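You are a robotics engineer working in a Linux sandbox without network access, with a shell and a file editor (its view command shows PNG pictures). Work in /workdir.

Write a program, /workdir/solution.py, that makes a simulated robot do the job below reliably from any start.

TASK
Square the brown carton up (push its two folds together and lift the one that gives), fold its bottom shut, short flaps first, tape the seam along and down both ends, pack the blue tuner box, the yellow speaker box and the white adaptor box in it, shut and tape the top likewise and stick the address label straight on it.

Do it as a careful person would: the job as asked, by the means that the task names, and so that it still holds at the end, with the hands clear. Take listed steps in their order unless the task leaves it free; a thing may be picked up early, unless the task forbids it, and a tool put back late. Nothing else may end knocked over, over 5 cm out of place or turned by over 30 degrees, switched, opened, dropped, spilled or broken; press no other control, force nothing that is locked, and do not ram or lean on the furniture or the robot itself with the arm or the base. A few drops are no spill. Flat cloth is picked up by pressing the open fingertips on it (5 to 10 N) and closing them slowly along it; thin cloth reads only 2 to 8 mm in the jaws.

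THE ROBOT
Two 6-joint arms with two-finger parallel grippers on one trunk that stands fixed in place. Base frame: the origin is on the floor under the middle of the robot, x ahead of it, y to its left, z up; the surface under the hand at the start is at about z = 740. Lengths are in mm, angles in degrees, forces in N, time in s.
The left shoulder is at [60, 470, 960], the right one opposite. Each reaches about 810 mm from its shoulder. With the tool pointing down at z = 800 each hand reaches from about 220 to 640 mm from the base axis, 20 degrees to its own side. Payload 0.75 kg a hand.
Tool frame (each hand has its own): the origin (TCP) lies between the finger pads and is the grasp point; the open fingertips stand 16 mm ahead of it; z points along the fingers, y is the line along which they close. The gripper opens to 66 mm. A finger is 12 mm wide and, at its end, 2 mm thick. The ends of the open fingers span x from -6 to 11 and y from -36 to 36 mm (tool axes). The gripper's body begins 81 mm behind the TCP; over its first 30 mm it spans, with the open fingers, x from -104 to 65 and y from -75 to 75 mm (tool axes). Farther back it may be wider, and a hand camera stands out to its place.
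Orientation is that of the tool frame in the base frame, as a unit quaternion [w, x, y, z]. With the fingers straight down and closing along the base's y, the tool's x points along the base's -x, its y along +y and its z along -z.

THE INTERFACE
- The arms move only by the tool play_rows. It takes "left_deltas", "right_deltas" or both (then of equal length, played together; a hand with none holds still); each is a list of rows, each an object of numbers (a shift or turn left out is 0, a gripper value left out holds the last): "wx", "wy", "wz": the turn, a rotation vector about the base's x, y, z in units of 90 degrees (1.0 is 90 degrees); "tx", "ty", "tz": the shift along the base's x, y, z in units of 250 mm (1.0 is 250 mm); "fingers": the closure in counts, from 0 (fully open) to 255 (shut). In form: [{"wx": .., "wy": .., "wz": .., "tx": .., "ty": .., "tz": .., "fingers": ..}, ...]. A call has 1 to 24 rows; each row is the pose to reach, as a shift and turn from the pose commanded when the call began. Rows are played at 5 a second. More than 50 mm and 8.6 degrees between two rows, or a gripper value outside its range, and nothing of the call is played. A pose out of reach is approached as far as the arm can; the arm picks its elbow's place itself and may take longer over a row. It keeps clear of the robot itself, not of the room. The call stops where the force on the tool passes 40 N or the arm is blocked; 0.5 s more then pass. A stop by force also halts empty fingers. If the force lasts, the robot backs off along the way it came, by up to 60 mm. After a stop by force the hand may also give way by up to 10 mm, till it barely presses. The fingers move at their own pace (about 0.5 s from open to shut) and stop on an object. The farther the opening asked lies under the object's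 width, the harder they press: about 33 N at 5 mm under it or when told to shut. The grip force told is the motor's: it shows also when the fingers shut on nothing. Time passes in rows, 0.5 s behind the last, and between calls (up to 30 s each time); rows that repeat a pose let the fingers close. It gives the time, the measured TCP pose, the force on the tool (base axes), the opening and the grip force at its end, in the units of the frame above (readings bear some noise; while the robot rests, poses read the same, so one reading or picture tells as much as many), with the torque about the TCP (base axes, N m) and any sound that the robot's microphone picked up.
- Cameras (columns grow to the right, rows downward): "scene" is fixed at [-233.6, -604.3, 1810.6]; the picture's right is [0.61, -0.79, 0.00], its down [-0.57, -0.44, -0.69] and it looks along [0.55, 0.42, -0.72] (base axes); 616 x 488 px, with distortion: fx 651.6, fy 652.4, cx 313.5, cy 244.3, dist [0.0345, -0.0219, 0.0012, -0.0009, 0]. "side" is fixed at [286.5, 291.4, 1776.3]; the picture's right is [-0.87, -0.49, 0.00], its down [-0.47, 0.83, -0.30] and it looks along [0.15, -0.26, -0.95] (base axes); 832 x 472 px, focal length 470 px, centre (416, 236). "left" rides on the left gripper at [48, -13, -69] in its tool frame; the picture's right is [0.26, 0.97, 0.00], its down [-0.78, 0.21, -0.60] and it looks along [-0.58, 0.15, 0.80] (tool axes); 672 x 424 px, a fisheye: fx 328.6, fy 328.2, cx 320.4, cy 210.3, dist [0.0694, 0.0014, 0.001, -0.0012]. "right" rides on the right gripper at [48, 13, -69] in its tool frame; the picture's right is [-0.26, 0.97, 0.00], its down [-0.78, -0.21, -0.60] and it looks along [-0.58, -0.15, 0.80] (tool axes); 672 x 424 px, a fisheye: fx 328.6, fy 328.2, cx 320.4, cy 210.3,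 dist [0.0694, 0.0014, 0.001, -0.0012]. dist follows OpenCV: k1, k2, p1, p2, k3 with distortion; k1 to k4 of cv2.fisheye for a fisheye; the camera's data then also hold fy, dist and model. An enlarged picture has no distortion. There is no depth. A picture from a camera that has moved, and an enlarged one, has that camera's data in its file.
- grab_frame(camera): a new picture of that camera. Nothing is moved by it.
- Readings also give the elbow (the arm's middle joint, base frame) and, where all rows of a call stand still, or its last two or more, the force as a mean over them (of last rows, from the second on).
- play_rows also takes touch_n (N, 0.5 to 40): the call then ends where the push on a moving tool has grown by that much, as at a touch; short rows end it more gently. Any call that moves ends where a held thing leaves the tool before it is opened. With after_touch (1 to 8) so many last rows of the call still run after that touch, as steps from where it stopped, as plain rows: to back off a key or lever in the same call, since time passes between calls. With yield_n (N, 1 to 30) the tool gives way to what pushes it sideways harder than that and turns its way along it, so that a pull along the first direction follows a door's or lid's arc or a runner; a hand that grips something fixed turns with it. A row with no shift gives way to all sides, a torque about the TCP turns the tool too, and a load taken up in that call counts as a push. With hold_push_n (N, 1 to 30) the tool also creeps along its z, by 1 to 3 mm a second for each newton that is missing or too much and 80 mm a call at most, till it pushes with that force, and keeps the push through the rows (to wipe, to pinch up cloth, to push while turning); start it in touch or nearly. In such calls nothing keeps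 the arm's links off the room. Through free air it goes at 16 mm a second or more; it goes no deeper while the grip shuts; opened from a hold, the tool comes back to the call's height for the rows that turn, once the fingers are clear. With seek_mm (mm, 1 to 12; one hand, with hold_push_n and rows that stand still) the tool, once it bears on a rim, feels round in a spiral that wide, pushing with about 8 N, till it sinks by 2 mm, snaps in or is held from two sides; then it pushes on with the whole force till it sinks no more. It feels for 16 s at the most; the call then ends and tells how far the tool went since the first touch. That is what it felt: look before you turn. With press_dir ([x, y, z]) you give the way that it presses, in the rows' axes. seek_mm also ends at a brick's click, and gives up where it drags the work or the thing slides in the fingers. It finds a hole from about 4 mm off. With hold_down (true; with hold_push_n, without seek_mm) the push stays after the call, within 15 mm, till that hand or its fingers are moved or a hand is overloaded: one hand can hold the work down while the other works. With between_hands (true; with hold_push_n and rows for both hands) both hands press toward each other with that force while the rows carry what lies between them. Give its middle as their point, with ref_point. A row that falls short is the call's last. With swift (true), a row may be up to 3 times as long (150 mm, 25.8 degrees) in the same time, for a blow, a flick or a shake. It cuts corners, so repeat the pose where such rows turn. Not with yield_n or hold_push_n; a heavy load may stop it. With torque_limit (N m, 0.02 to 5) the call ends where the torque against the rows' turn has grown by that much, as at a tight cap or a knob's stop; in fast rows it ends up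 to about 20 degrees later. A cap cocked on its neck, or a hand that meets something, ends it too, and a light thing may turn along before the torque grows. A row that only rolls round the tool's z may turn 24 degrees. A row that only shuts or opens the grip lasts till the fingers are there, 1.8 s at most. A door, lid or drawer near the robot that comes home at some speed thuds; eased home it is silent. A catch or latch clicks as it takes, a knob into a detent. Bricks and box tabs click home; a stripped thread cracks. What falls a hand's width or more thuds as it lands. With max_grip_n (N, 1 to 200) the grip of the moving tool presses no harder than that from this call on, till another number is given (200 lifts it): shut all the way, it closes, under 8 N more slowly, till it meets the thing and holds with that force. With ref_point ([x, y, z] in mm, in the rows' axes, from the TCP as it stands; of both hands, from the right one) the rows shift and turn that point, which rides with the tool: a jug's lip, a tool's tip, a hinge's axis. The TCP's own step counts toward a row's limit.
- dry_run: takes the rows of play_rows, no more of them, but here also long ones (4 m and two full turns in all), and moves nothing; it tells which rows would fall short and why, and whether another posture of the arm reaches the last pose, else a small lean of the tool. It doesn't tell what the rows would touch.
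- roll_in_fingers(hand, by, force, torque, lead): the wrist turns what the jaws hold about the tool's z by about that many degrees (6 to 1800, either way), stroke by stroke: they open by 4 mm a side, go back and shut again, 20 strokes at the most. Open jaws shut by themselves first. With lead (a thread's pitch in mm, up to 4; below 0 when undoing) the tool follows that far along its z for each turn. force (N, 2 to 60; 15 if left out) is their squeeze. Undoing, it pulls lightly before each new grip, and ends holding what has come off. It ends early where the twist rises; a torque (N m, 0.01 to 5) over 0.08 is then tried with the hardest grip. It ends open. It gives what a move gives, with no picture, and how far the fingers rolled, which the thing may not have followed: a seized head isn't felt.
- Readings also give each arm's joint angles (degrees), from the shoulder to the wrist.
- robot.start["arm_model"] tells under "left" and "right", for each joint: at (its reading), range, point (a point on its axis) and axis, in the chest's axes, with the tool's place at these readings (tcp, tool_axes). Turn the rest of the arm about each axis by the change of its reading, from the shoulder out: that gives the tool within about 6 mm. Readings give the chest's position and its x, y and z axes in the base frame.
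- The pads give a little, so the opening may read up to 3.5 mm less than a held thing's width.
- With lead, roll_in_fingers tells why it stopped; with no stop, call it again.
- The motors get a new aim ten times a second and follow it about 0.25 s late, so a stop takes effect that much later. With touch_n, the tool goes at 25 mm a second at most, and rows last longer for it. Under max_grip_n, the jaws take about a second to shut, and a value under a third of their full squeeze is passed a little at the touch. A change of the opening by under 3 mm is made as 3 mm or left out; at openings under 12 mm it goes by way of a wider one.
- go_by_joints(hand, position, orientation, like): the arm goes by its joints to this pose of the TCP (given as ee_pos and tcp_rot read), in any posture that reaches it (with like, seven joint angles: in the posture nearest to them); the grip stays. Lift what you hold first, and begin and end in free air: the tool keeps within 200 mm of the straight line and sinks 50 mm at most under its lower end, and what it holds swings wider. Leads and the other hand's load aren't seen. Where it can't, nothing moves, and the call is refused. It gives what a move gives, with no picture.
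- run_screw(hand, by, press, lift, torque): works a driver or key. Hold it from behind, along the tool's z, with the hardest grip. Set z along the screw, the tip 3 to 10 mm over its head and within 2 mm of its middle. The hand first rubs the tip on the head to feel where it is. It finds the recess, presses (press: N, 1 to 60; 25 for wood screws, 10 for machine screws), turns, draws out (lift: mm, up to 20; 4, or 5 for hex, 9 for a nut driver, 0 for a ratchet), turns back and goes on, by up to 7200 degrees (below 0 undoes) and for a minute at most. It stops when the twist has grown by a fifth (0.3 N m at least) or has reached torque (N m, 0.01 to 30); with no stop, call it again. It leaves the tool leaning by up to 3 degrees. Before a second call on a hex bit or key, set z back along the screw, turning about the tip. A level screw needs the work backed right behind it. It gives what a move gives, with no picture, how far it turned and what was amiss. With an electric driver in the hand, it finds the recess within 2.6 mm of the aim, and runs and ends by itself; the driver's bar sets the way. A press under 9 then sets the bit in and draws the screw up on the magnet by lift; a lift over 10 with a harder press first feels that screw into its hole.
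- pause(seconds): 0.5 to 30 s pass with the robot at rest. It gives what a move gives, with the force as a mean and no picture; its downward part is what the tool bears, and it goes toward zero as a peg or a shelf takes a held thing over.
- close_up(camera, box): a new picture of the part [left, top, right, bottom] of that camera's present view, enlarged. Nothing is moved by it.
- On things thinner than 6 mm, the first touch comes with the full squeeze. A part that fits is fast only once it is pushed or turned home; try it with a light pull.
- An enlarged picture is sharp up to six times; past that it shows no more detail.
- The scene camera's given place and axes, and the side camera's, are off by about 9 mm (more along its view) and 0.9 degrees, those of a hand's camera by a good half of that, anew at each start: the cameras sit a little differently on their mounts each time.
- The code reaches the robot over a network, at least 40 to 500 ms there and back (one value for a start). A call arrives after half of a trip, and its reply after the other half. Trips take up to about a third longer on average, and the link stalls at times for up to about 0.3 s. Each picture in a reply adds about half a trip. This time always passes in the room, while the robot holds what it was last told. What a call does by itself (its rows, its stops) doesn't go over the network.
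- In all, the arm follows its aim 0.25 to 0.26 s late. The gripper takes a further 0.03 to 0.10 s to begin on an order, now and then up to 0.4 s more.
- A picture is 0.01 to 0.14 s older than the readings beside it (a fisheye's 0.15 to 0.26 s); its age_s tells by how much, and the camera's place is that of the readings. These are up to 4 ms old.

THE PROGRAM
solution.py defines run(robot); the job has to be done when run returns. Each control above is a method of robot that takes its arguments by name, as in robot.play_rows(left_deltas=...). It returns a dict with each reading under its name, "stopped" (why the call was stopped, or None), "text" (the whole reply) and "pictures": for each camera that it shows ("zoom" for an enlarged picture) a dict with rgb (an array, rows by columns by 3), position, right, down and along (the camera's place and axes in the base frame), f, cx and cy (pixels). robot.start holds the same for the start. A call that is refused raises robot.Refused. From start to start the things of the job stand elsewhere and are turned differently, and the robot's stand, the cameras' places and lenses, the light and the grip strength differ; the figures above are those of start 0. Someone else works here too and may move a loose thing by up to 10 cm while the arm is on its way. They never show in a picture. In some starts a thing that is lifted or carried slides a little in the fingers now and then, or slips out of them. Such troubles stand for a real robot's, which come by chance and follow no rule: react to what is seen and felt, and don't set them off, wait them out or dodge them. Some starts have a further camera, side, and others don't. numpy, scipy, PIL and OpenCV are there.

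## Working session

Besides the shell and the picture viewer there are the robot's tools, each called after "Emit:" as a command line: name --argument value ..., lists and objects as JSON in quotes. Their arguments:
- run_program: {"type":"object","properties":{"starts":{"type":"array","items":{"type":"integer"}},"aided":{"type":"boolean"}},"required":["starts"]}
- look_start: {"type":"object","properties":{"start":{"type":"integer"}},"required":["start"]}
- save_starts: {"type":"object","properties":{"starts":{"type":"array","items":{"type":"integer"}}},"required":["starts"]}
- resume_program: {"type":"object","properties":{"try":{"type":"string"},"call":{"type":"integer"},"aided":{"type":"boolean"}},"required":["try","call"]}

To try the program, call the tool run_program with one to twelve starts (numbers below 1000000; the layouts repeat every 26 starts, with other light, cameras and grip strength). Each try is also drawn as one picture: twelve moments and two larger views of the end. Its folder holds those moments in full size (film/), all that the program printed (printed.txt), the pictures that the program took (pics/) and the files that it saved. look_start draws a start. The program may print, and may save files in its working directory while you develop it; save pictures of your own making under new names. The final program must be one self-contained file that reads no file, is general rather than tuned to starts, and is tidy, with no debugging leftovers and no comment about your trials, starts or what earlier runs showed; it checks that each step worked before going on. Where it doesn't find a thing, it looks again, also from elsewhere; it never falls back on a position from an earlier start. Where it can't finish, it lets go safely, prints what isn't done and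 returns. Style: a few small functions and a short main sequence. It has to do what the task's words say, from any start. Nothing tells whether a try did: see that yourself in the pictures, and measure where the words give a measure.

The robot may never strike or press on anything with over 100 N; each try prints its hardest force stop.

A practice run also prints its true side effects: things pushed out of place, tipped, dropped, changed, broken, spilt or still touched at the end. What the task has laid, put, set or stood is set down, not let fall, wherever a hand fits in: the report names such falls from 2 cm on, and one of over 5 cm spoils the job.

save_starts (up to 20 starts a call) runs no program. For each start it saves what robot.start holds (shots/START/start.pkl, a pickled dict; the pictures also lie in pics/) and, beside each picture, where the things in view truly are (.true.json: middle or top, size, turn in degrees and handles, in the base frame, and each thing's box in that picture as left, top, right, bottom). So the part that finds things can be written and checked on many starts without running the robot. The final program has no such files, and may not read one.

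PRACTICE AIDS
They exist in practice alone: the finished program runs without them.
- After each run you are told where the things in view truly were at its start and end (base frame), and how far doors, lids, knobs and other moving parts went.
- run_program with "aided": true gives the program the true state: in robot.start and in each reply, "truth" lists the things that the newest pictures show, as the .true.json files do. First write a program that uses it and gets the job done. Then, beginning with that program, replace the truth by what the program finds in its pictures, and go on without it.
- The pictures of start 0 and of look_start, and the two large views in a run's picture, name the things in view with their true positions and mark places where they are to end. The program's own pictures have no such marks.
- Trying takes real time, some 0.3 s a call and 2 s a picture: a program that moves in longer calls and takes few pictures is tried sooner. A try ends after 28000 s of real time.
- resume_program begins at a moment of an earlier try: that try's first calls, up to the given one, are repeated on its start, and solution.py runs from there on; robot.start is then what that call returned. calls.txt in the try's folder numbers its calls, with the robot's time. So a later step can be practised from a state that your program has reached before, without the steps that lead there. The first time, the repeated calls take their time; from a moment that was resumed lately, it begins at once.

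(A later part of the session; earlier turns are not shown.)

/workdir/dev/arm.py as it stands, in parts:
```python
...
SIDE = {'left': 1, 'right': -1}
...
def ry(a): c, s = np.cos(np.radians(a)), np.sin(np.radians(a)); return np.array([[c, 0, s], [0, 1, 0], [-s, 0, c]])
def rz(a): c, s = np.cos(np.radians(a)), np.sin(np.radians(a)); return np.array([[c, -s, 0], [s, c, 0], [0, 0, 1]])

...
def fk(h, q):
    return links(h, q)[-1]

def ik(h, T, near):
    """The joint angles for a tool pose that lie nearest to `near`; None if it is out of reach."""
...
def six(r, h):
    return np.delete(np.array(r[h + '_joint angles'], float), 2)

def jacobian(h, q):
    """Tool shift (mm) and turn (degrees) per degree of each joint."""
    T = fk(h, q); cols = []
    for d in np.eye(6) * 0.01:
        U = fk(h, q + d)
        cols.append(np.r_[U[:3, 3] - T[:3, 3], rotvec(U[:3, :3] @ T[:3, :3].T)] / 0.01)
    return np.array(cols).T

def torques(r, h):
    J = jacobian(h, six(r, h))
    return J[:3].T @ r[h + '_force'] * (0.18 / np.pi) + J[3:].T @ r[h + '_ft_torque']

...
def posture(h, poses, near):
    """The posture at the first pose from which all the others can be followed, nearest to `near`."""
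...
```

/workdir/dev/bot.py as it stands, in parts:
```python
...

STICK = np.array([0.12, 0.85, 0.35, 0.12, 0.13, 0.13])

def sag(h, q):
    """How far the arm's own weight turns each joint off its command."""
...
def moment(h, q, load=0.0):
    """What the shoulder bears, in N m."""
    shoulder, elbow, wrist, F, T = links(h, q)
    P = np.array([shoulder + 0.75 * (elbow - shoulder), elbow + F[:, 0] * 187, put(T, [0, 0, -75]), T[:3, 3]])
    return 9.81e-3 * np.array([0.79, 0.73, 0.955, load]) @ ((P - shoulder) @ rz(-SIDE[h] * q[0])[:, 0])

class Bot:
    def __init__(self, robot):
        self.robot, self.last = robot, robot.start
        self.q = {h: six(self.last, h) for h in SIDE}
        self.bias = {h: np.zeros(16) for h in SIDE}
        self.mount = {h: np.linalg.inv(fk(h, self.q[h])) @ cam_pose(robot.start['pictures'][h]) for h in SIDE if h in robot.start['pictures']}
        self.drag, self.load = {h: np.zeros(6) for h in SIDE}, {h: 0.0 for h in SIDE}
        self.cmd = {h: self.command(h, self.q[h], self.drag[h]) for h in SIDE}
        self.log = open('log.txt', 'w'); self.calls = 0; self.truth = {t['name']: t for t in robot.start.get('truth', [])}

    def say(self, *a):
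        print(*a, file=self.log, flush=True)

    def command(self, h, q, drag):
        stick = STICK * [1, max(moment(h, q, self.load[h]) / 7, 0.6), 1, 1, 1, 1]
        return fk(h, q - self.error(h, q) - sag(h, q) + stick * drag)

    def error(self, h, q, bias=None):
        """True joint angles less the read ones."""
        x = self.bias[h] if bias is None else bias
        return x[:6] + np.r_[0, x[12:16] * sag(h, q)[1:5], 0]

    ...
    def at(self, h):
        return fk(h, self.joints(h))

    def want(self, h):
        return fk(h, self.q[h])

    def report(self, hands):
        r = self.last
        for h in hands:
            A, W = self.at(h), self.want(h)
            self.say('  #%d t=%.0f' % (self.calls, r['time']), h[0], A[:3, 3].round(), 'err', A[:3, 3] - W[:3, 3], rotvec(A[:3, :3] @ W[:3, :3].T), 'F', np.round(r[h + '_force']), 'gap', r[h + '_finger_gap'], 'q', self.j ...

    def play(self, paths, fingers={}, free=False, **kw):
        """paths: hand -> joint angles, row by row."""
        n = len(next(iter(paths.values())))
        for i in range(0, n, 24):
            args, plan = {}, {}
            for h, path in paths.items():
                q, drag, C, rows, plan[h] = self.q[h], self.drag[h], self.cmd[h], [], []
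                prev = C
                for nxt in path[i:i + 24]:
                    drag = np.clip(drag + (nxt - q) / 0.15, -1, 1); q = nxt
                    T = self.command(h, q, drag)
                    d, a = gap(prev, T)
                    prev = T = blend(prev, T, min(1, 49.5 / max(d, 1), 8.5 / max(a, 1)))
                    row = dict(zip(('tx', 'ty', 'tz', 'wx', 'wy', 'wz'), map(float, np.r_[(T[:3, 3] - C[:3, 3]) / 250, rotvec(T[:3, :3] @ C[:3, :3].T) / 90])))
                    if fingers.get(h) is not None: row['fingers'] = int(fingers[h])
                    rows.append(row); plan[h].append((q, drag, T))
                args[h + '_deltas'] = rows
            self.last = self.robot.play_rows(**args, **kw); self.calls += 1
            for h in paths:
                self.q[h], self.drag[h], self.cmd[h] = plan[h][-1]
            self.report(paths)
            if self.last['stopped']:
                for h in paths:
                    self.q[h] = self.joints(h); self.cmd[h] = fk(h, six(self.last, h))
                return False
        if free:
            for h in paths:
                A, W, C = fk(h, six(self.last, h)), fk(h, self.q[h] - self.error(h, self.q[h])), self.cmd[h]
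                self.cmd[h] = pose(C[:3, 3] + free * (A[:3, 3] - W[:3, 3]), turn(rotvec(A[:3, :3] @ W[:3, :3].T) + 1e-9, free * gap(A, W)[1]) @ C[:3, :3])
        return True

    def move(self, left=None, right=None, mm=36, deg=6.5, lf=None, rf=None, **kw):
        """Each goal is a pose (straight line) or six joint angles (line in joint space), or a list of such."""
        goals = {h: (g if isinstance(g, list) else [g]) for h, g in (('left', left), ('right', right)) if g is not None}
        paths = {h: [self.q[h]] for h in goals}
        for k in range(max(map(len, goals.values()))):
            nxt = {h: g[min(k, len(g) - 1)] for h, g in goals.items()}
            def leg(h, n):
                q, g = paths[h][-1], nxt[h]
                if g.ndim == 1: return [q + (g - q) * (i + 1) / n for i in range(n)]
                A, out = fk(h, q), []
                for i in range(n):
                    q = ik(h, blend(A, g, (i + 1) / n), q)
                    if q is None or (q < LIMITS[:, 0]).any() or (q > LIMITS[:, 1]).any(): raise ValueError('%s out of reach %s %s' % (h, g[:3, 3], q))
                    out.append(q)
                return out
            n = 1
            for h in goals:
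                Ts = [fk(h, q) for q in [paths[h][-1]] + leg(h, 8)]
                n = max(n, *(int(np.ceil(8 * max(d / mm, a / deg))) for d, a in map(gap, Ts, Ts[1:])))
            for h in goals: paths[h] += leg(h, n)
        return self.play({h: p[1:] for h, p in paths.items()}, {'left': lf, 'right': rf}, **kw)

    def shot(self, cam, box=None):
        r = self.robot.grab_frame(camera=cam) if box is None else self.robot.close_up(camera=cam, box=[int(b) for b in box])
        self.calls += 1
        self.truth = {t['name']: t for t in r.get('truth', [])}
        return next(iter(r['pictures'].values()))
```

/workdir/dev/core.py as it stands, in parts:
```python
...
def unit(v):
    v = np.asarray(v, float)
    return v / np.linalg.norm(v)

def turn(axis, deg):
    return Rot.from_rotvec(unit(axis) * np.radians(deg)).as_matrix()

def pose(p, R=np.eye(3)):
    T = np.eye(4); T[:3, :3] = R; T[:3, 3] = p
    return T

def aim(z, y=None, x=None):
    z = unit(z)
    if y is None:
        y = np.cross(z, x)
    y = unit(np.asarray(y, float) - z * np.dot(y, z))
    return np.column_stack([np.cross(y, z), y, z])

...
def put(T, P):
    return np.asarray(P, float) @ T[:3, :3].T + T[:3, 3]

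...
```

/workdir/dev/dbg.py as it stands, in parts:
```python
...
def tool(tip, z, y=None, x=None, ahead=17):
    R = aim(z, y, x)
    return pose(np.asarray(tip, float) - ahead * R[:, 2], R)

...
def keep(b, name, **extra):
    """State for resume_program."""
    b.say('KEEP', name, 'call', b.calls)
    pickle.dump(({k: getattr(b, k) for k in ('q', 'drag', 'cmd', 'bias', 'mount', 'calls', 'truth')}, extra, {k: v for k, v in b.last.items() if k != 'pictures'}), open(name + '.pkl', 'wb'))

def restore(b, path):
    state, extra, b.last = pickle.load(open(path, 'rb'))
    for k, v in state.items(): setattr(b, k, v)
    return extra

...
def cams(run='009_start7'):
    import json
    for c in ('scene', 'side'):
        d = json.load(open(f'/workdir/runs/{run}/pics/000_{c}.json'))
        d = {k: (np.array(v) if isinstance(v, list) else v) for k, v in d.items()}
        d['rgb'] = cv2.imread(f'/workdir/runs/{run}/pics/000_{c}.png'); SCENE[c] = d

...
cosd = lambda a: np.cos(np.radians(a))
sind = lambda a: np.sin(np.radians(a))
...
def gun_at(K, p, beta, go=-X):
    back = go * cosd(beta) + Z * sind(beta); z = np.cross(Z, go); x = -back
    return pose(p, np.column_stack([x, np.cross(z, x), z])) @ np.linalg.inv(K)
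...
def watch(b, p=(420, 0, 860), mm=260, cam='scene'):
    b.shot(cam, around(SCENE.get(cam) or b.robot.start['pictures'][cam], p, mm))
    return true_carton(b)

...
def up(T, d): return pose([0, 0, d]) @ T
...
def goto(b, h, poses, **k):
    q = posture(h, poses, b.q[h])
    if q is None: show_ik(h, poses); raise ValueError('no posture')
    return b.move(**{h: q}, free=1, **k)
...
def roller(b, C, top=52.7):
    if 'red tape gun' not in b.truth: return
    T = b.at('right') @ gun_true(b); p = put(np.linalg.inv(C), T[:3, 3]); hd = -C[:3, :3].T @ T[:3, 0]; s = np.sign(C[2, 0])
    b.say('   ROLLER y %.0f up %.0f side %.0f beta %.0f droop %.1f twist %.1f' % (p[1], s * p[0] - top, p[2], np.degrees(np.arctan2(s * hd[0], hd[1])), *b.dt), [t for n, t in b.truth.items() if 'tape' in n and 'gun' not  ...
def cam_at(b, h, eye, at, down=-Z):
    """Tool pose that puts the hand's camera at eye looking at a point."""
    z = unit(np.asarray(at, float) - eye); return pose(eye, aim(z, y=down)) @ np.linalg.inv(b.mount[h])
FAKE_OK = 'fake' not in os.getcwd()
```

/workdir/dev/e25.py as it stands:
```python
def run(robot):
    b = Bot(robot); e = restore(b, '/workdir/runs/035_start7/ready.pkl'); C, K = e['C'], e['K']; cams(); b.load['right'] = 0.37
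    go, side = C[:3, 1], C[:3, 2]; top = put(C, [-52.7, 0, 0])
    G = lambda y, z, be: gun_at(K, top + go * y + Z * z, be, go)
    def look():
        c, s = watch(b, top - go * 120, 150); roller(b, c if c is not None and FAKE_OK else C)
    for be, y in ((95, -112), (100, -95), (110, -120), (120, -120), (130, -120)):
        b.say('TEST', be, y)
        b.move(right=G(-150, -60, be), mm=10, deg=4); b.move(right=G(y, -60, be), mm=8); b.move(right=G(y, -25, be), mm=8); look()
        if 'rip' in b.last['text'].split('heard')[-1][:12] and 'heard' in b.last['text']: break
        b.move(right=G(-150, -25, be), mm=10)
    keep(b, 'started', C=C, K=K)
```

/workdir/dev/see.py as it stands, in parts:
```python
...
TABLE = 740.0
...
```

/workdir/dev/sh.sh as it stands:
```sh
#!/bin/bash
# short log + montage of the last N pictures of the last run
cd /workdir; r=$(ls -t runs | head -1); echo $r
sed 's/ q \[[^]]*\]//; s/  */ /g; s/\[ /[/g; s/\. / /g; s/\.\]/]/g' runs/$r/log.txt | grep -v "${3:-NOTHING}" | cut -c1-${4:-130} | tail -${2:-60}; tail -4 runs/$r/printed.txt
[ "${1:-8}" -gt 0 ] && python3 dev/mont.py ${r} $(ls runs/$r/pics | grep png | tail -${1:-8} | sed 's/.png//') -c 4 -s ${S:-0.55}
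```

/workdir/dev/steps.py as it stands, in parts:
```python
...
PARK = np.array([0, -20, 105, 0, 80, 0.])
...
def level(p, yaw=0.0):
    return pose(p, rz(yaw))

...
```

```bash
cd /workdir/dev; python3 - <<'E'
s = open('bot.py').read()
s = s.replace("STICK = np.array([0.12, 0.85, 0.35, 0.12, 0.13, 0.13])\n", "STICK = np.array([0.12, 0.85, 0.35, 0.12, 0.13, 0.13])\nSTIFF = np.array([43, 265, 227, 10.4, 37, 10.4])\n")
s = s.replace("""        self.cmd = {h: self.command(h, self.q[h], self.drag[h]) for h in SIDE}
""", """        self.push, self.tip = {h: np.zeros(3) for h in SIDE}, {h: 17 * Z for h in SIDE}
        self.cmd = {h: self.command(h, self.q[h], self.drag[h], self.push[h]) for h in SIDE}; self.rec = []
""")
s = s.replace("""    def command(self, h, q, drag):
        stick = STICK * [1, max(moment(h, q, self.load[h]) / 7, 0.6), 1, 1, 1, 1]
        return fk(h, q - self.error(h, q) - sag(h, q) + stick * drag)
""", """    def command(self, h, q, drag, push):
        stick = STICK * [1, max(moment(h, q, self.load[h]) / 7, 0.6), 1, 1, 1, 1]
        J = jacobian(h, q); lever = fk(h, q)[:3, :3] @ self.tip[h]
        torque = (np.degrees(J[:3].T @ push) + J[3:].T @ np.cross(lever, push)) / 1000
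        return fk(h, q - self.error(h, q) - sag(h, q) + stick * drag + np.degrees(torque / STIFF))
""")
s = s.replace("def play(self, paths, fingers={}, free=False, **kw):", "def play(self, paths, fingers={}, free=False, push={}, **kw):")
s = s.replace("""        for i in range(0, n, 24):
            args, plan = {}, {}
""", """        ramp = {h: np.linspace(self.push[h], self.push[h] if push.get(h) is None else push[h], n + 1)[1:] for h in paths}
        for i in range(0, n, 24):
            args, plan = {}, {}
""")
s = s.replace("""                for nxt in path[i:i + 24]:
""", """                for nxt, self.push[h] in zip(path[i:i + 24], ramp[h][i:]):
""")
s = s.replace("T = self.command(h, q, drag)\n", "T = self.command(h, q, drag, self.push[h])\n")
s = s.replace("self.cmd[h] = fk(h, six(self.last, h))\n", "self.cmd[h] = fk(h, six(self.last, h)); self.push[h] = np.zeros(3)\n")
s = s.replace("def move(self, left=None, right=None, mm=36, deg=6.5, lf=None, rf=None, **kw):", "def move(self, left=None, right=None, mm=36, deg=6.5, lf=None, rf=None, lp=None, rp=None, **kw):")
s = s.replace("{'left': lf, 'right': rf}, **kw)", "{'left': lf, 'right': rf}, push={'left': lp, 'right': rp}, **kw)")
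s = s.replace("            A, W = self.at(h), self.want(h)\n", "            A, W = self.at(h), self.want(h); self.rec.append((h, six(r, h), ik(h, self.cmd[h], six(r, h)), torques(r, h))); pickle.dump(self.rec, open('rec.pkl', 'wb'))\n")
open('bot.py', 'w').write(s)
E
cat > e26.py <<'E'
def flip(b, C, to, xp=15):
    go = C[:3, 1]; P0 = put(C, [xp, 0, 0])
    def held(th, z, t):
        return pose(P0 * [1, 1, 0] + t * (np.r_[to[:2], 0] - P0 * [1, 1, 0]) + z * Z, rz(t * to[2]) @ turn(go, th)) @ pose(-P0)
    def L(M, p, d=0, s=1): return M @ C @ tool([xp, 124 + d + 4 * abs(sind(p)), 0], [sind(p), -cosd(p), 0], y=[0, 0, s])
    def R(M, d=0):
        g = M[:3, :3] @ go; side = np.cross(g, Z); z = g * cosd(40) + sind(40) * unit(0.6 * side - Z)
        return tool(put(M @ C, [xp, -124 - d - 3, 0]), z, x=Z)
    z0, z1 = P0[2], TABLE + 52.7 + xp
    for sg in (1, -1):
        for s in (1, -1):
            steps = [(held(0, z0, 0), 30), (held(0, 930, 0), 20)] + [(held(sg * a, 930, a / 180), 20 - a / 3) for a in (45, 90, 135, 180)] + [(held(sg * 180, z1, 1), -45)]
            q = posture('left', [L(steps[0][0], 30, 30, s)] + [L(M, p, 0, s) for M, p in steps], b.q['left'])
            b.say('flip', sg, s, q)
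            if q is not None: break
        if q is not None: break
    I = np.eye(4)
    b.move(left=posture('left', [up(L(I, 30, 40, s), 90), L(I, 30, 30, s)] + [L(M, p, 0, s) for M, p in steps], b.q['left']),
           right=posture('right', [up(R(I, 40), 90), R(I, 30)] + [R(M) for M, p in steps], b.q['right']), lf=0, rf=255, free=1)
    b.move(left=L(I, 30, 30, s), right=R(I, 30), mm=20, free=1); b.move(left=L(I, 30, 15, s), right=R(I, 15), mm=8, free=1)
    b.move(left=L(I, 30, 0, s), right=R(I), mm=6)
    b.move(left=[L(I, 30, 0, s)] * 6, right=[R(I)] * 6, lp=-7 * go, rp=7 * go); watch(b)
    for M, p in steps[1:]:
        g = M[:3, :3] @ go
        b.move(left=L(M, p, 0, s), right=R(M), lp=-7 * g, rp=7 * g, mm=12, deg=5); watch(b)
    b.move(left=[L(M, p, 0, s)] * 6, right=[R(M)] * 6, lp=0 * g, rp=0 * g)
    b.move(left=L(M, p, 25, s), right=R(M, 25), mm=10); b.move(left=up(L(M, p, 45, s), 150), right=up(R(M, 45), 150), mm=25); watch(b)
    return M @ C

def run(robot):
    b = Bot(robot); e = restore(b, '/workdir/runs/035_start7/ready.pkl'); C, K = e['C'], e['K']; cams(); b.load['right'] = 0.37
    go, side = C[:3, 1], C[:3, 2]; top = put(C, [-52.7, 0, 0])
    G = lambda y, z, be: gun_at(K, top + go * y + Z * z, be, go)
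    def look():
        c, s = watch(b, top, 230); roller(b, c if c is not None and FAKE_OK else C)
    b.move(right=G(-150, -62, 106), mm=10, deg=4)
    b.move(right=G(-60, -62, 106), mm=10); look()
    b.move(right=G(-65, -12, 106), mm=7); look()
    b.move(right=[G(-95, -2, 102), G(-100, 8, 98)], mm=5); look()
    b.move(right=[G(-90, 4, 94), G(-80, -3, 92)], mm=4); look()
    b.move(right=G(-10, -3, 90), mm=10)
    hold = lambda z, y=85: tool(put(C, [-52.7 - z, y, 0]), -Z * cosd(43) - go * sind(43), x=go)
    lean = unit(side + 0.45 * go)
    pin = lambda z: tool(top + side * 64 + go * 20 + Z * z, -Z * cosd(55) - lean * sind(55), x=lean)
    b.move(left=[hold(15), hold(40, 110)], mm=12); b.move(left=pin(40), lf=255, free=1); b.move(left=pin(-16), mm=8)
    keep(b, 'half', C=C, K=K)
    b.move(right=[G(80, -3, 90), G(120, -3, 82), G(146, -3, 76)], mm=8); look()
    b.move(right=[G(140, -6, 55), G(130, -10, 40)], mm=6, deg=4); look()
    b.move(right=[G(112, -14, 36), G(105, -62, 34)], mm=6); look()
    b.move(right=[G(118, -62, 46), G(122, -62, 58)], mm=6, deg=2); look()
    b.move(right=G(160, -60, 50), mm=8); b.move(left=pin(30), mm=10); b.move(left=PARK, lf=0, free=1)
    T = b.want('right'); w = put(T, [0, 0, -199.8]); U = lambda a: pose(w, turn(np.cross(side, Z), a)) @ pose(-w) @ T
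    b.move(right=[U(30), U(60)], deg=4)
    A = lambda e: np.array([10, -30, 120, 0, -e, 0.])
    b.move(right=A(20), mm=25); b.move(right=A(-75), deg=5)
    T = cam_at(b, 'left', top + go * 290 + side * 50 + Z * 40, top + go * 110 - Z * 40, down=Z)
    goto(b, 'left', [T]); b.shot('left', [220, 110, 420, 310]); b.move(left=PARK, free=1)
    N = level([421, -473, 777], -5); R = N[:3, :3]
    tip = put(N, [153, -17, -29])
    H = lambda a, z=0: pose(tip + R @ ry(a) @ [-203, 0, 25 + z * 0] + Z * z, R @ rz(-6) @ aim(-Z, -Y))
    goto(b, 'right', [H(48, 120), H(48), H(0)], mm=25)
    b.move(right=H(48, 30), mm=15, free=1)
    b.move(right=[H(48), H(40), H(30), H(20), H(10), H(0)], mm=8)
    b.move(right=[H(0)] * 3, rf=60); b.load['right'] = 0; b.move(right=H(0, 200), mm=20)
    T = cam_at(b, 'right', top - go * 250 - side * 120 + Z * 40, top - go * 120 - Z * 30, down=Z)
    goto(b, 'right', [T]); b.shot('right', [200, 90, 440, 330])
    c, s = watch(b, top, 230); C = c if c is not None and FAKE_OK else C
    keep(b, 'laid', C=C)
    C = flip(b, C, (410, 20, -5))
    keep(b, 'upright', C=C)
E
sed -i 's/def play(self, paths, fingers={}, free=False, \*\*kw):/def play(self, paths, fingers={}, free=False, push={}, **kw):/' fake.py
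./mk.sh core.py arm.py see.py bot.py steps.py dbg.py e26.py; python3 fake.py 2>&1 | grep '#\|Err\|ik\|flip' | sed 's/\. / /g; s/  */ /g' | tail -32 | cut -c1-190
```

```text
 #214 n=19 r q [ 85 34 81 51 -43 -95.] low 246 tip 246 white 272 | 127
 #216 n=12 r q [ 84 39 86 43 -48 -90.] low 179 tip 179 oboard 213 | 134
 #218 n=13 r q [ 80 31 92 40 -47 -65.] low 183 tip 183 oboard 217 | 114
 #220 n=8 r q [ 85 37 81 48 -47 -81.] low 221 tip 221 white 245 | 128
 #221 n=5 l q [ 29 33 76 58 71 -100.] low 177 tip 176 white 161 | 132
 #222 n=21 l q [ -0 -20 105 0 80 0.] low 224 tip 219 white 194 | 230
 #223 n=16 r q [ 85 37 81 11 -96 -73.] low 217 tip 217 white 251 | 288
 #224 n=32 r q [ 10 -30 120 0 -20 0.] low 241 tip 241 oboard 317 | 736
 #225 n=20 r q [ 10 -30 120 0 75 0.] low 361 tip 298 feeder 261 | 746
 #226 n=12 l q [ 54 -9 131 5 28 -23.] low 217 tip 171 white 142 | 465
 #228 n=12 l q [ 0 -20 105 0 80 0.] low 231 tip 184 white 143 | 746
 #229 n=25 r q [ -3 7 86 0 87 -172.] low 362 tip 279 feeder 208 | 813
 #230 n=7 r q [ -3 10 99 0 71 -172.] low 272 tip 189 feeder 127 | 822
 #231 n=28 r q [ -3 18 130 -0 32 -172.] low 99 tip 16 feeder 71 | 833
 #232 n=3 r q [ -3 18 130 0 32 -172.] low 99 tip 16 feeder 71 | 833
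 #233 n=11 r q [ -3 -7 115 0 72 -172.] low 117 tip 34 feeder 77 | 806
 #234 n=12 r q [ 22 30 76 33 67 -98.] low 216 tip 174 feeder 104 | 550
flip 1 1 [ 67.6 12.7 141.3 36.7 -37.4 -17.6]
 #237 n=30 l q [ 69 -6 139 66 -24 -51.] low 197 tip 197 white 176 r q [19 54 39 56 92 85.] low 179 tip 178 feeder 103 | 312
 #238 n=5 BODY 11 l q [ 68 13 141 37 -37 -18.] low 107 tip 107 white 99 r q [20 58 49 57 84 74.] low 89 tip 89 feeder 32 | 292
 #239 n=2 BODY 13 l q [ 66 14 138 36 -36 -18.] low 107 tip 107 white 100 r q [22 56 53 57 82 73.] low 89 tip 89 feeder 35 | 262
 #240 n=3 BODY 17 l q [ 65 16 135 35 -34 -19.] low 107 tip 107 white 101 r q [23 55 56 58 80 72.] low 89 tip 89 feeder 39 | 232
 #241 n=6 l q [ 65 16 135 35 -34 -19.] low 107 tip 107 white 103 r q [23 55 56 58 80 72.] low 89 tip 89 feeder 43 | 232
 #243 n=6 l q [ 66 7 138 36 -39 -21.] low 115 tip 115 white 111 r q [23 49 52 57 84 80.] low 101 tip 101 feeder 52 | 232
 #245 n=10 l q [ 62 18 143 16 -68 40.] low 126 tip 126 white 99 r q [23 48 55 57 82 80.] low 158 tip 158 feeder 98 | 234
 #247 n=10 l q [ 71 22 140 37 -76 79.] low 111 tip 111 white 98 r q [24 47 57 58 81 80.] low 158 tip 158 feeder 99 | 235
 #249 n=10 l q [ 73 10 136 59 -51 102.] low 115 tip 115 white 104 r q [24 46 59 58 79 80.] low 158 tip 158 feeder 100 | 232
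 #251 n=10 l q [ 57 -2 132 94 -7 92.] low 138 tip 138 white 121 r q [24 45 61 59 77 80.] low 158 tip 158 feeder 101 | 230
 #253 n=11 BODY -3 l q [ 56 18 134 20 -18 167.] low 66 tip 63 white 58 r q [24 56 64 62 70 67.] low 35 tip 35 feeder 30 | 230
 #255 n=6 BODY -3 l q [ 56 18 134 20 -18 167.] low 66 tip 63 white 58 r q [24 56 64 62 70 67.] low 35 tip 35 feeder 30 | 230
 #256 n=3 BODY -13 l q [ 57 16 139 19 -20 169.] low 66 tip 63 white 49 r q [22 58 60 61 73 67.] low 35 tip 35 feeder 13 | 280
 #257 n=7 BODY -5 l q [ 58 -13 134 154 -16 33.] low 88 tip 85 white 65 r q [20 47 51 57 85 84.] low 57 tip 57 feeder 12 | 320
```

```bash
cd /workdir/dev
python3 - <<'E'
s = open('e26.py').read()
i = s.index('def run(robot)')
s = '''def flip(b, C, to, xp=18):
    go = C[:3, 1]; P0 = put(C, [xp, 0, 0]); yaw = np.degrees(np.arctan2(-go[0], go[1]))
    def held(th, z, t):
        return pose(P0 * [1, 1, 0] + t * (np.r_[to[:2], 0] - P0 * [1, 1, 0]) + z * Z, rz(t * (to[2] - yaw)) @ turn(go, th)) @ pose(-P0)
    def L(M, p, d=0, s=1): return M @ C @ tool([xp, 124 + d + 6 * abs(sind(p)), 0], [sind(p), -cosd(p), 0], y=[0, 0, s])
    def R(M, d=0):
        g = M[:3, :3] @ go; k = np.clip(-g[0] / 0.73, 0, 1); p = 36 + 9 * k
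        return tool(put(M @ C, [xp, -124 - d - 4, 0]), rz(-25 * k) @ g * cosd(p) - Z * sind(p), x=-g)
    z0, z1 = P0[2], TABLE + 52.7 + xp
    for sg, s in ((1, 1), (-1, 1), (1, -1), (-1, -1)):
        steps = [(held(0, z0, 0), 45), (held(0, 890, 0.1), 45), (held(0, 925, 0.55), 40), (held(0, 930, 1), 25)] + [(held(sg * a, 930, 1), 25 - a / 3) for a in (45, 90, 135, 180)] + [(held(sg * 180, z1, 1), -38)]
        I = np.eye(4); path = [up(L(I, 45, 40, s), 90), L(I, 45, 30, s)] + [L(M, p, 0, s) for M, p in steps]
        q = posture('left', path, b.q['left'])
        b.say('flip', sg, s, q, path[-1][:3, 0])
        if q is not None and path[-1][2, 0] < 0: break
    b.move(left=q, right=posture('right', [up(R(I, 40), 90), R(I, 30)] + [R(M) for M, p in steps], b.q['right']), lf=0, rf=255, free=1)
    b.move(left=L(I, 45, 30, s), right=R(I, 30), mm=20, free=1); b.move(left=L(I, 45, 15, s), right=R(I, 15), mm=8, free=1)
    b.move(left=L(I, 45, 0, s), right=R(I), mm=6)
    b.move(left=[L(I, 45, 0, s)] * 6, right=[R(I)] * 6, lp=-7 * go, rp=7 * go); watch(b)
    for M, p in steps[1:]:
        g = M[:3, :3] @ go
        b.move(left=L(M, p, 0, s), right=R(M), lp=-7 * g, rp=7 * g, mm=12, deg=5); watch(b)
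    b.move(left=[L(M, p, 0, s)] * 6, right=[R(M)] * 6, lp=0 * g, rp=0 * g)
    b.move(left=L(M, p, 25, s), right=R(M, 25), mm=10); b.move(left=up(L(M, p, 45, s), 150), right=up(R(M, 45), 150), mm=25); watch(b)
    return M @ C

''' + s[i:].replace('(410, 20, -5)', '(410, 20, 0)')
open('e26.py', 'w').write(s)
E
./mk.sh core.py arm.py see.py bot.py steps.py dbg.py e26.py; python3 fake.py 2>&1 | grep '#\|Err\|ik\|flip' | sed 's/\. / /g; s/  */ /g' | tail -20 | cut -c1-190
```

```text
 #234 n=12 r q [ 22 30 76 33 67 -98.] low 216 tip 174 feeder 104 | 550
flip 1 1 [ 65.7 -6.7 129.6 131.1 -21.4 -116.4] [ 0 -0.6 0.8]
flip -1 1 [ 65.7 -6.7 129.6 -48.9 21.4 63.6] [ 0 -0.6 0.8]
flip 1 -1 [ 65.7 -6.7 129.6 -48.9 21.4 -116.4] [-0 0.6 -0.8]
 #237 n=36 l q [ 66 -7 130 -49 21 -116.] low 207 tip 204 white 166 r q [ 22 52 38 45 90 -123.] low 217 tip 178 feeder 135 | 326
 #238 n=5 BODY 19 l q [ 65 8 134 -107 16 -56.] low 117 tip 114 white 109 r q [ 23 54 51 46 79 -133.] low 130 tip 112 feeder 89 | 306
 #239 n=2 BODY 19 l q [ 64 10 131 -105 15 -59.] low 117 tip 114 white 110 r q [ 24 52 54 46 77 -134.] low 130 tip 112 feeder 93 | 276
 #240 n=3 BODY 19 l q [ 63 12 128 -102 14 -63.] low 117 tip 114 white 112 r q [ 26 51 57 47 75 -134.] low 130 tip 113 feeder 98 | 246
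 #241 n=6 BODY 19 l q [ 63 12 128 -102 14 -63.] low 117 tip 114 white 115 r q [ 26 51 57 47 75 -134.] low 130 tip 113 feeder 103 | 246
 #243 n=3 l q [ 59 6 128 -80 8 -92.] low 128 tip 125 white 121 r q [ 25 45 63 48 74 -130.] low 140 tip 123 feeder 108 | 246
 #245 n=6 l q [ 37 3 127 -101 -24 -100.] low 152 tip 151 white 110 r q [ 25 28 87 56 62 -119.] low 164 tip 150 feeder 125 | 247
 #247 n=6 l q [ 20 19 114 -97 -59 -126.] low 136 tip 136 white 81 r q [ 28 18 106 69 50 -107.] low 185 tip 179 feeder 130 | 248
 #249 n=10 l q [ 16 30 110 -87 -79 -95.] low 111 tip 111 white 55 r q [ 28 18 106 69 50 -107.] low 186 tip 184 feeder 139 | 249
 #251 n=10 l q [ 18 30 121 -69 -79 -62.] low 113 tip 113 white 58 r q [ 28 18 106 69 50 -107.] low 186 tip 184 feeder 139 | 252
 #253 n=10 l q [ 22 18 127 -67 -58 -14.] low 114 tip 114 white 61 r q [ 28 18 106 69 50 -107.] low 186 tip 184 feeder 139 | 250
 #255 n=10 l q [ 23 16 111 -110 -54 67.] low 150 tip 150 white 94 r q [ 28 18 106 69 50 -107.] low 186 tip 184 feeder 139 | 248
 #257 n=10 l q [ 23 31 113 -99 -47 48.] low 71 tip 64 white 18 r q [ 28 34 109 86 46 -132.] low 67 tip 64 feeder 76 | 248
 #259 n=6 l q [ 23 31 113 -99 -47 48.] low 71 tip 64 white 18 r q [ 28 34 109 86 46 -132.] low 67 tip 64 feeder 76 | 248
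 #260 n=3 l q [ 20 30 115 -100 -49 46.] low 71 tip 64 white 17 r q [ 25 32 112 85 48 -134.] low 67 tip 64 feeder 64 | 298
 #261 n=7 l q [ 17 9 111 -119 -59 73.] low 92 tip 86 white 37 r q [ 22 12 109 65 56 -106.] low 88 tip 86 feeder 64 | 338
```

```bash
cd /workdir/dev; sed -i 's/(held(0, z0, 0), 45), (held(0, 890, 0.1), 45), (held(0, 925, 0.55), 40), (held(0, 930, 1), 25)/(held(0, z0, 0), 62), (held(0, 890, 0.1), 62), (held(0, 925, 0.7), 55), (held(0, 930, 1), 25)/; s/L(I, 45,/L(I, 62,/g' e26.py
./mk.sh core.py arm.py see.py bot.py steps.py dbg.py e26.py; python3 fake.py 2>&1 | grep '#\|Err\|ik\|flip' | sed 's/\. / /g; s/  */ /g' | tail -19 | cut -c1-90
```

```text
 #224 n=32 r q [ 10 -30 120 0 -20 0.] low 241 tip 241 oboard 317 | 736
 #225 n=20 r q [ 10 -30 120 0 75 0.] low 361 tip 298 feeder 261 | 746
 #226 n=12 l q [ 54 -9 131 5 28 -23.] low 217 tip 171 white 142 | 465
 #228 n=12 l q [ 0 -20 105 0 80 0.] low 231 tip 184 white 143 | 746
 #229 n=25 r q [ -3 7 86 0 87 -172.] low 362 tip 279 feeder 208 | 813
 #230 n=7 r q [ -3 10 99 0 71 -172.] low 272 tip 189 feeder 127 | 822
 #231 n=28 r q [ -3 18 130 -0 32 -172.] low 99 tip 16 feeder 71 | 833
 #232 n=3 r q [ -3 18 130 0 32 -172.] low 99 tip 16 feeder 71 | 833
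 #233 n=11 r q [ -3 -7 115 0 72 -172.] low 117 tip 34 feeder 77 | 806
 #234 n=12 r q [ 22 30 76 33 67 -98.] low 216 tip 174 feeder 104 | 550
flip 1 1 [ 62.2 -2 116 -14 40.2 28 ] [ 0 -0.6 0.8]
flip -1 1 None [ 0 -0.6 0.8]
flip 1 -1 None [-0 0.6 -0.8]
flip -1 -1 None [-0 0.6 -0.8]
 #237 n=7 r q [ 22 52 38 45 90 -123.] low 218 tip 182 feeder 138 | 547
 C = flip(b, C, (410, 20, 0))
 File "/workdir/solution.py", line 632, in flip
 if q is None or (q < LIMITS[:, 0]).any() or (q > LIMITS[:, 1]).any(): raise ValueError('%
ValueError: left out of reach [286.8 113.7 873.5] [ 54.6 0.9 125.2 -7.2 28.9 179.7]
```

```bash
cd /workdir/dev; sed -i "s/        b.say('flip', sg, s, q, path\[-1\]\[:3, 0\])/        if not FAKE_OK and s < 0: show_ik('left', path, np.array([60, 0, 116, -14, 40, -150.]))/" e26.py
./mk.sh core.py arm.py see.py bot.py steps.py dbg.py e26.py; python3 fake.py 2>&1 | grep 'ik' | sed 's/\. / /g; s/  */ /g' | tail -24 | cut -c1-90
```

```text
 ik [279 120 963.] [ 34 -32 -88.] [ 62 -2 116 -14 40 -152.]
 ik [287 114 873.] [ 34 -32 -88.] [ 62 9 122 -22 24 -143.]
 ik [309 93 873.] [ 34 -32 -88.] [ 60 13 115 -19 25 -147.]
 ik [317 103 905.] [ 32 -35 -88.] [ 57 9 115 -9 29 -164.]
 ik [376 148 939.] [ 14 -56 -82.] [ 36 7 113 36 38 -244.]
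 ik [410 162 937.] [ -0 -91 -42.] [ 20 19 114 83 59 -306.]
 ik [412 162 932.] [-12 -98 -12.] [ 16 30 110 93 79 -275.]
 ik [409 161 930.] [ 9 -100 -0.] [ 18 30 121 111 79 -242.]
 ik [406 162 934.] [ 24 -94 -24.] [ 22 18 127 113 58 -194.]
 ik [410 161 940.] [ -0 -82 -57.] [ 23 16 111 70 54 -113.]
 ik [410 161 821.] [ -0 -79 -62.] [ 23 31 113 81 47 -132.]
 ik [279 120 963.] [ 34 -32 -88.] [ 62 -2 116 -14 40 -152.]
 ik [287 114 873.] [ 34 -32 -88.] [ 62 9 122 -22 24 -143.]
 ik [309 93 873.] [ 34 -32 -88.] [ 60 13 115 -19 25 -147.]
 ik [317 103 905.] [ 32 -35 -88.] [ 57 9 115 -9 29 -164.]
 ik [376 148 939.] [ 14 -56 -82.] [ 36 7 113 36 38 -244.]
 ik [410 162 937.] [ -0 -91 -42.] [ 20 19 114 83 59 -306.]
 ik [408 162 932.] [ 12 -98 -12.] [ 19 24 122 109 70 -374.]
 ik [411 161 930.] [ -9 -100 -0.] [ 17 33 112 100 83 -416.]
 ik [414 162 934.] [-24 -94 -24.] [ 17 30 103 81 79 -446.]
 ik [410 161 940.] [ -0 -82 -57.] [ 23 16 111 70 54 -473.]
 ik [410 161 821.] [ -0 -79 -62.] [ 23 31 113 81 47 -492.]
```

```bash
cd /workdir/dev; sed -i "/if not FAKE_OK and s < 0/d; s/if q is not None and path\[-1\]\[2, 0\] < 0: break/if q is not None: break/; s/z1, 1), -38)/z1, 1), -45)/; s/xp=18/xp=24/" e26.py
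./mk.sh core.py arm.py see.py bot.py steps.py dbg.py e26.py; python3 fake.py 2>&1 | grep '#\|Err\|ik\|flip' | sed 's/\. / /g; s/  */ /g' | tail -17 | cut -c1-160
```

```text
 #234 n=12 r q [ 22 30 76 33 67 -98.] low 216 tip 174 feeder 104 | 550
 #237 n=14 l q [ 62 -2 117 -14 39 28.] low 245 tip 199 white 171 r q [ 22 52 39 45 90 -124.] low 214 tip 179 feeder 136 | 276
 #238 n=5 l q [ 62 10 122 -23 23 38.] low 155 tip 109 white 116 r q [ 23 55 51 46 79 -134.] low 124 tip 106 feeder 85 | 256
 #239 n=2 l q [ 61 12 119 -21 24 36.] low 155 tip 109 white 119 r q [ 24 53 54 47 77 -134.] low 124 tip 106 feeder 89 | 226
 #240 n=3 l q [ 60 14 116 -20 24 33.] low 155 tip 109 white 124 r q [ 26 51 57 47 75 -134.] low 124 tip 107 feeder 94 | 196
 #241 n=6 l q [ 60 14 116 -20 24 33.] low 155 tip 109 white 128 r q [ 26 51 57 47 75 -134.] low 124 tip 107 feeder 99 | 196
 #243 n=4 l q [ 57 9 115 -9 29 16.] low 165 tip 118 white 133 r q [ 25 45 63 48 74 -130.] low 133 tip 116 feeder 104 | 200
 #245 n=7 l q [ 36 7 113 36 38 -64.] low 196 tip 151 white 148 r q [ 26 25 94 60 57 -116.] low 163 tip 149 feeder 123 | 241
 #247 n=7 l q [ 20 19 114 83 59 -126.] low 166 tip 166 white 111 r q [ 28 18 106 69 50 -107.] low 184 tip 179 feeder 133 | 248
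 #249 n=10 l q [ 16 30 110 93 79 -95.] low 132 tip 132 white 84 r q [ 28 18 106 69 50 -107.] low 186 tip 184 feeder 139 | 250
 #251 n=10 l q [ 18 30 121 111 79 -62.] low 113 tip 113 white 58 r q [ 28 18 106 69 50 -107.] low 186 tip 184 feeder 139 | 251
 #253 n=10 l q [ 22 18 127 113 58 -14.] low 114 tip 114 white 61 r q [ 28 18 106 69 50 -107.] low 186 tip 184 feeder 139 | 249
 #255 n=10 l q [ 23 16 111 70 54 67.] low 129 tip 129 yellow 85 r q [ 28 18 106 69 50 -107.] low 186 tip 184 feeder 139 | 247
 #257 n=10 l q [ 26 28 111 70 43 60.] low 75 tip 72 white 22 r q [ 28 33 109 85 46 -131.] low 73 tip 70 feeder 80 | 247
 #259 n=6 l q [ 26 28 111 70 43 60.] low 75 tip 72 white 22 r q [ 28 33 109 85 46 -131.] low 73 tip 70 feeder 80 | 247
 #260 n=3 l q [ 22 27 114 70 44 57.] low 75 tip 72 white 21 r q [ 25 31 112 84 48 -133.] low 73 tip 70 feeder 64 | 297
 #261 n=7 l q [ 19 8 108 51 59 84.] low 97 tip 94 white 42 r q [ 22 11 108 64 56 -105.] low 94 tip 92 feeder 66 | 337
```

Emit:
resume_program --try "035_start7" --call 198 --aided true

```text
start 7: the program crashed; ended at 472 s after 36 calls; force stops 1, the hardest at 48 N; side effects: spares gun is still touched; picture: runs/039_start7/film.png
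truly, at the start (base frame, mm): brown carton middle [391.0, 70.0, 742.0], turned -90.0 degrees; blue tuner box middle [547.0, 318.0, 768.0], turned -86.0 degrees; brown carton inside top [346.0, 70.0, 829.0], turned -90.0 degrees; yellow speaker box middle [452.0, 317.0, 766.0], turned -89.0 degrees; white adaptor box middle [352.0, 316.0, 772.0], turned -92.0 degrees; address label middle [513.0, -354.0, 823.0], turned -95.0 degrees; brown carton back wall middle [391.0, -100.0, 752.0], turned to 178.0 degrees (shut 90.0, open 0.0); brown carton back bottom flap middle [298.0, -100.0, 752.0], turned to 0.1 degrees (shut 90.0, open 0.0); brown carton right wall middle [392.0, -135.0, 745.0], turned to 2.0 degrees (shut 90.0, open 0.0); brown carton right bottom flap middle [302.0, -136.0, 745.0], turned to -0.1 degrees (shut 90.0, open 0.0); brown carton back top flap middle [485.0, -99.0, 752.0], turned to 0.1 degrees (shut 90.0, open 0.0); order board middle [442.0, 317.0, 744.0], turned -89.0 degrees; brown carton right top flap middle [482.0, -135.0, 745.0], turned to -0.1 degrees (shut 90.0, open 0.0); brown carton front bottom flap middle [297.0, 69.0, 742.0], turned to -0.0 degrees (shut 90.0, open 0.0); brown carton left wall middle [390.0, 105.0, 749.0], turned to 2.0 degrees (shut 90.0, open 0.0); brown carton left bottom flap middle [300.0, 105.0, 749.0], turned to 0.1 degrees (shut 90.0, open 0.0)
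truly, at the end (base frame, mm): brown carton middle [323.0, -6.0, 876.0], turned -25.0 degrees; blue tuner box middle [547.0, 318.0, 768.0], turned -86.0 degrees; brown carton inside top [360.0, 73.0, 921.0], turned -25.0 degrees; yellow speaker box middle [452.0, 318.0, 766.0], turned -89.0 degrees; white adaptor box middle [352.0, 317.0, 772.0], turned -92.0 degrees; address label middle [513.0, -354.0, 823.0], turned -95.0 degrees; red tape gun middle [426.0, -480.0, 834.0], turned 97.0 degrees; white lead plug middle [546.0, -593.0, 752.0], turned 0.0 degrees; packing board middle [439.0, -403.0, 744.0], turned -95.0 degrees; grey lead plug middle [533.0, -653.0, 752.0], turned -2.0 degrees; label feeder middle [539.0, -356.0, 785.0], turned -95.0 degrees; blue lead plug middle [503.0, -708.0, 752.0], turned -4.0 degrees; white lead middle [640.0, -593.0, 751.0]; grey lead middle [640.0, -653.0, 751.0]; lead board middle [640.0, -648.0, 744.0], turned -90.0 degrees; blue lead middle [640.0, -708.0, 750.0]
truly, parts that move: brown carton back wall turns from 90 (shut) to 0 (open) degrees: 178 at the start, 91.9 to 178 on the way, 92.3 at the end; brown carton back bottom flap turns from 90 (shut) to 0 (open) degrees: 0.1 at the start, 0.1 to 90.8 on the way, 52.9 at the end; brown carton right wall turns from 90 (shut) to 0 (open) degrees: 2 at the start, 2 to 88.1 on the way, 87.7 at the end; brown carton right bottom flap turns from 90 (shut) to 0 (open) degrees: -0.1 at the start, -0.1 to 119.2 on the way, 98.8 at the end; brown carton back top flap turns from 90 (shut) to 0 (open) degrees: 0.1 at the start, 0.1 to 0.1 on the way, 0.1 at the end; brown carton right top flap turns from 90 (shut) to 0 (open) degrees: -0.1 at the start, -1.2 to 1.1 on the way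, 1.1 at the end; brown carton front bottom flap turns from 90 (shut) to 0 (open) degrees: -0 at the start, -0 to 89.7 on the way, 44.4 at the end; brown carton left wall turns from 90 (shut) to 0 (open) degrees: 2 at the start, 2 to 88.1 on the way, 87.7 at the end
Traceback (most recent call last):
  File "solution.py", line 675, in run
    b.move(right=[H(0)] * 3, rf=60); b.load['right'] = 0; b.move(right=H(0, 200), mm=20)
    ~~~~~~^^^^^^^^^^^^^^^^^^^^^^^^^
  File "solution.py", line 418, in move
    Ts = [fk(h, q) for q in [paths[h][-1]] + leg(h, 8)]
                                             ~~~^^^^^^
  File "solution.py", line 413, in leg
    if q is None or (q < LIMITS[:, 0]).any() or (q > LIMITS[:, 1]).any(): raise ValueError('%s out of reach %s %s' % (h, g[:3, 3], q))
                                                                          ^^^^^^^^^^^^^^^^^^^^^^^^^^^^^^^^^^^^^^^^^^^^^^^^^^^^^^^^^^^^
ValueError: right out of reach [ 369.7 -485.6  773. ] [ -2.9  18.1 129.6 180.  -32.2   8.1]
```

```bash
cd /workdir/dev; S=0.55 ./sh.sh 20 90 XXX 150 | cut -c1-150
```

```text
039_start7
 #199 t=389 r [582 -157 1044] err [-0.8 0.2 2.2] [-0.2 -0.7 -0.7] F [-11 -5 -0] gap 21.7 
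 #200 t=392 r [527 -105 1043] err [10 -9.3 1 ] [-2.3 -2.5 -1.9] F [16 3 -8] gap 26.1 
 TRUE mid [412 -2 876] x [-0 0 -100] y [-73 68 0] wall 88.0 b:89 95 90 100 t:1 -1 - - res 0.8
 ROLLER y -138 up -82 side 8 beta 86 droop -5.1 twist -16.3 
 #202 t=395 r [527 -105 1090] err [7 -5.8 -1.9] [-2 -2 -1.5] F [3 -2 -12] gap 26.0 ['heard: rip']
 TRUE mid [411 -1 878] x [1 -1 -100] y [-73 68 -1] wall 88.1 b:90 95 90 100 t:1 -1 - - res 0.6
 ROLLER y -138 up -38 side 6 beta 88 droop -5.4 twist -16.4 
 #204 t=398 r [533 -106 1120] err [5.6 -0.3 -2 ] [-0.6 -0.7 -0.7] F [1 -1 -12] gap 23.8 
 TRUE mid [412 -2 876] x [-0 0 -100] y [-73 68 0] wall 88.1 b:90 95 90 100 t:1 -1 - - res 0.7
 ROLLER y -137 up -7 side 12 beta 88 droop -4.8 twist -9.1 
 #206 t=402 r [508 -86 1121] err [9.1 -7 4.3] [-1.5 -2.7 -1.4] F [10 1 -5] gap 23.9 ['heard: rip']
 TRUE mid [411 -1 878] x [1 -1 -100] y [-73 68 -1] wall 88.1 b:90 95 90 100 t:1 -1 - - res 0.6
 ROLLER y -137 up -12 side 11 beta 80 droop -4.6 twist -9.7 
 #208 t=405 r [461 -40 1116] err [19.1 -13.1 -1.4] [-4 -4.2 -2.8] F [13 -2 -10] gap 29.2 
 #209 t=407 l [321 83 982] err [0.4 0.4 0.7] [-0.2 0.1 -0.2] F [5 -9 -1] gap 65.7 
 #210 t=411 l [442 74 983] err [-0.8 0.2 4.2] [-0.4 -0.4 -0.1] F [-14 7 -0] gap 0.0 ['heard: rip']
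 #211 t=413 l [442 69 951] err [-1 -5.3 28.3] [-2.6 -1.1 -0.3] F [0 1 19] gap 0.0 
KEEP half call 211
 #212 t=419 r [343 79 1128] err [33.3 -16.5 8.2] [-4 -6.7 -4 ] F [8 -20 -1] gap 36.3 
 #213 t=421 r [341 90 1124] err [48 -21.5 4.2] [-4 -5.8 -5.4] F [11 -24 -3] gap 36.7 
 TRUE mid [379 109 896] x [-27 -43 -86] y [-85 53 0] wall 87.6 b:50 95 91 119 t:0 - - 0 res 0.7
 ROLLER y -137 up -13 side -80 beta 34 droop 2.7 twist -31.7 
 #215 t=426 r [224 175 1079] err [0.7 -0.6 12.5] [-1.2 -3.5 0.6] F [-0 -13 1] gap 29.6 ['heard: snap']
 TRUE mid [379 109 896] x [-27 -44 -86] y [-85 52 -0] wall 87.7 b:50 96 91 119 t:0 - - 0 res 0.6
 ROLLER y -39 up 18 side -81 beta 11 droop 2.1 twist -23.4 
 #217 t=430 r [224 172 1029] err [-6.6 3.5 28.5] [-4 -10.6 1.4] F [-0 0 1] gap 30.2 stopped in row 12 (right hand): the arm was blocked; the commanded
 TRUE mid [380 108 896] x [-27 -44 -85] y [-86 52 0] wall 87.7 b:51 96 91 119 t:0 - - 1 res 0.6
 ROLLER y -54 up 16 side -86 beta -0 droop 1.1 twist -24.0 
 #219 t=434 r [234 160 1076] err [-33.2 25.1 29.1] [-10.9 -21 -1.1] F [-0 -0 1] gap 28.9 stopped in row 11 (right hand): the arm was blocked; the comm
 TRUE mid [380 108 896] x [-27 -44 -85] y [-86 52 0] wall 87.7 b:50 95 90 119 t:0 - - 1 res 0.5
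 ROLLER y -57 up 14 side -87 beta 11 droop 1.0 twist -22.0 
 #221 t=437 r [226 174 1075] err [3.9 -3.6 38.4] [-4.4 -13.4 -1.5] F [0 8 0] gap 30.8 stopped in row 6 (right hand): the arm was blocked; the commande
 #222 t=439 l [447 74 980] err [4.4 -0 11.1] [-1.7 -2.1 -1 ] F [0 0 -12] gap 0.0 
 #223 t=444 l [369 466 1120] err [4.5 -3.8 24.4] [2.1 -1.5 -3.1] F [9 -1 4] gap 65.5 
 #224 t=448 r [140 79 1238] err [2 -0.7 11.8] [1.1 1.1 3.3] F [-1 -11 -4] gap 21.7 
 #225 t=454 r [468 -273 1351] err [7.9 -2 12.1] [3.4 1.7 1.1] F [10 6 -1] gap 21.7 
 #226 t=456 r [452 -405 1330] err [8.8 -2.8 12.5] [3.5 1.3 0 ] F [9 3 -0] gap 21.7 
 #227 t=458 r [462 -406 1265] err [152.2 20.1 208 ] [15.4 -73.8 -2.8] F [8 1 -1] gap 21.7 ["right hand out of reach, approached as far as the arm can:
 #228 t=461 l [270 168 938] err [-2.3 -0.1 3.4] [-0.7 -0 0.8] F [1 -1 5] gap 65.5 
 #230 t=466 l [363 470 1090] err [-0.5 0.2 -5.4] [0.1 0.8 -0.6] F [-0 -0 -6] gap 65.5 
 #231 t=467 r [461 -406 1262] err [10.7 83.5 223.7] [117.1 -4.6 -114 ] F [3 2 -7] gap 21.7 ["right hand out of reach, approached as far as the arm can
 #232 t=468 r [461 -406 1262] err [5.5 87.5 226.7] [119.3 2 -118.4] F [3 0 -6] gap 21.7 ["right hand out of reach, approached as far as the arm can: r
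 #233 t=469 r [461 -405 1262] err [5.4 88.3 316.3] [119.1 2.2 -118.4] F [3 2 -5] gap 21.7 ["right hand out of reach, approached as far as the arm can:
 #234 t=472 r [443 -529 881] err [67.4 -42.5 79.6] [-99.2 1.9 85.1] F [2 -2 3] gap 21.8 stopped in row 11 (right hand): the force on the tool passed i
  File "solution.py", line 413, in leg
    if q is None or (q < LIMITS[:, 0]).any() or (q > LIMITS[:, 1]).any(): raise ValueError('%s out of reach %s %s' % (h, g[:3, 3], q))
                                                                          ^^^^^^^^^^^^^^^^^^^^^^^^^^^^^^^^^^^^^^^^^^^^^^^^^^^^^^^^^^^^
ValueError: right out of reach [ 369.7 -485.6  773. ] [ -2.9  18.1 129.6 180.  -32.2   8.1]
/workdir/runs/039_start7 10 (1476, 1107)
```

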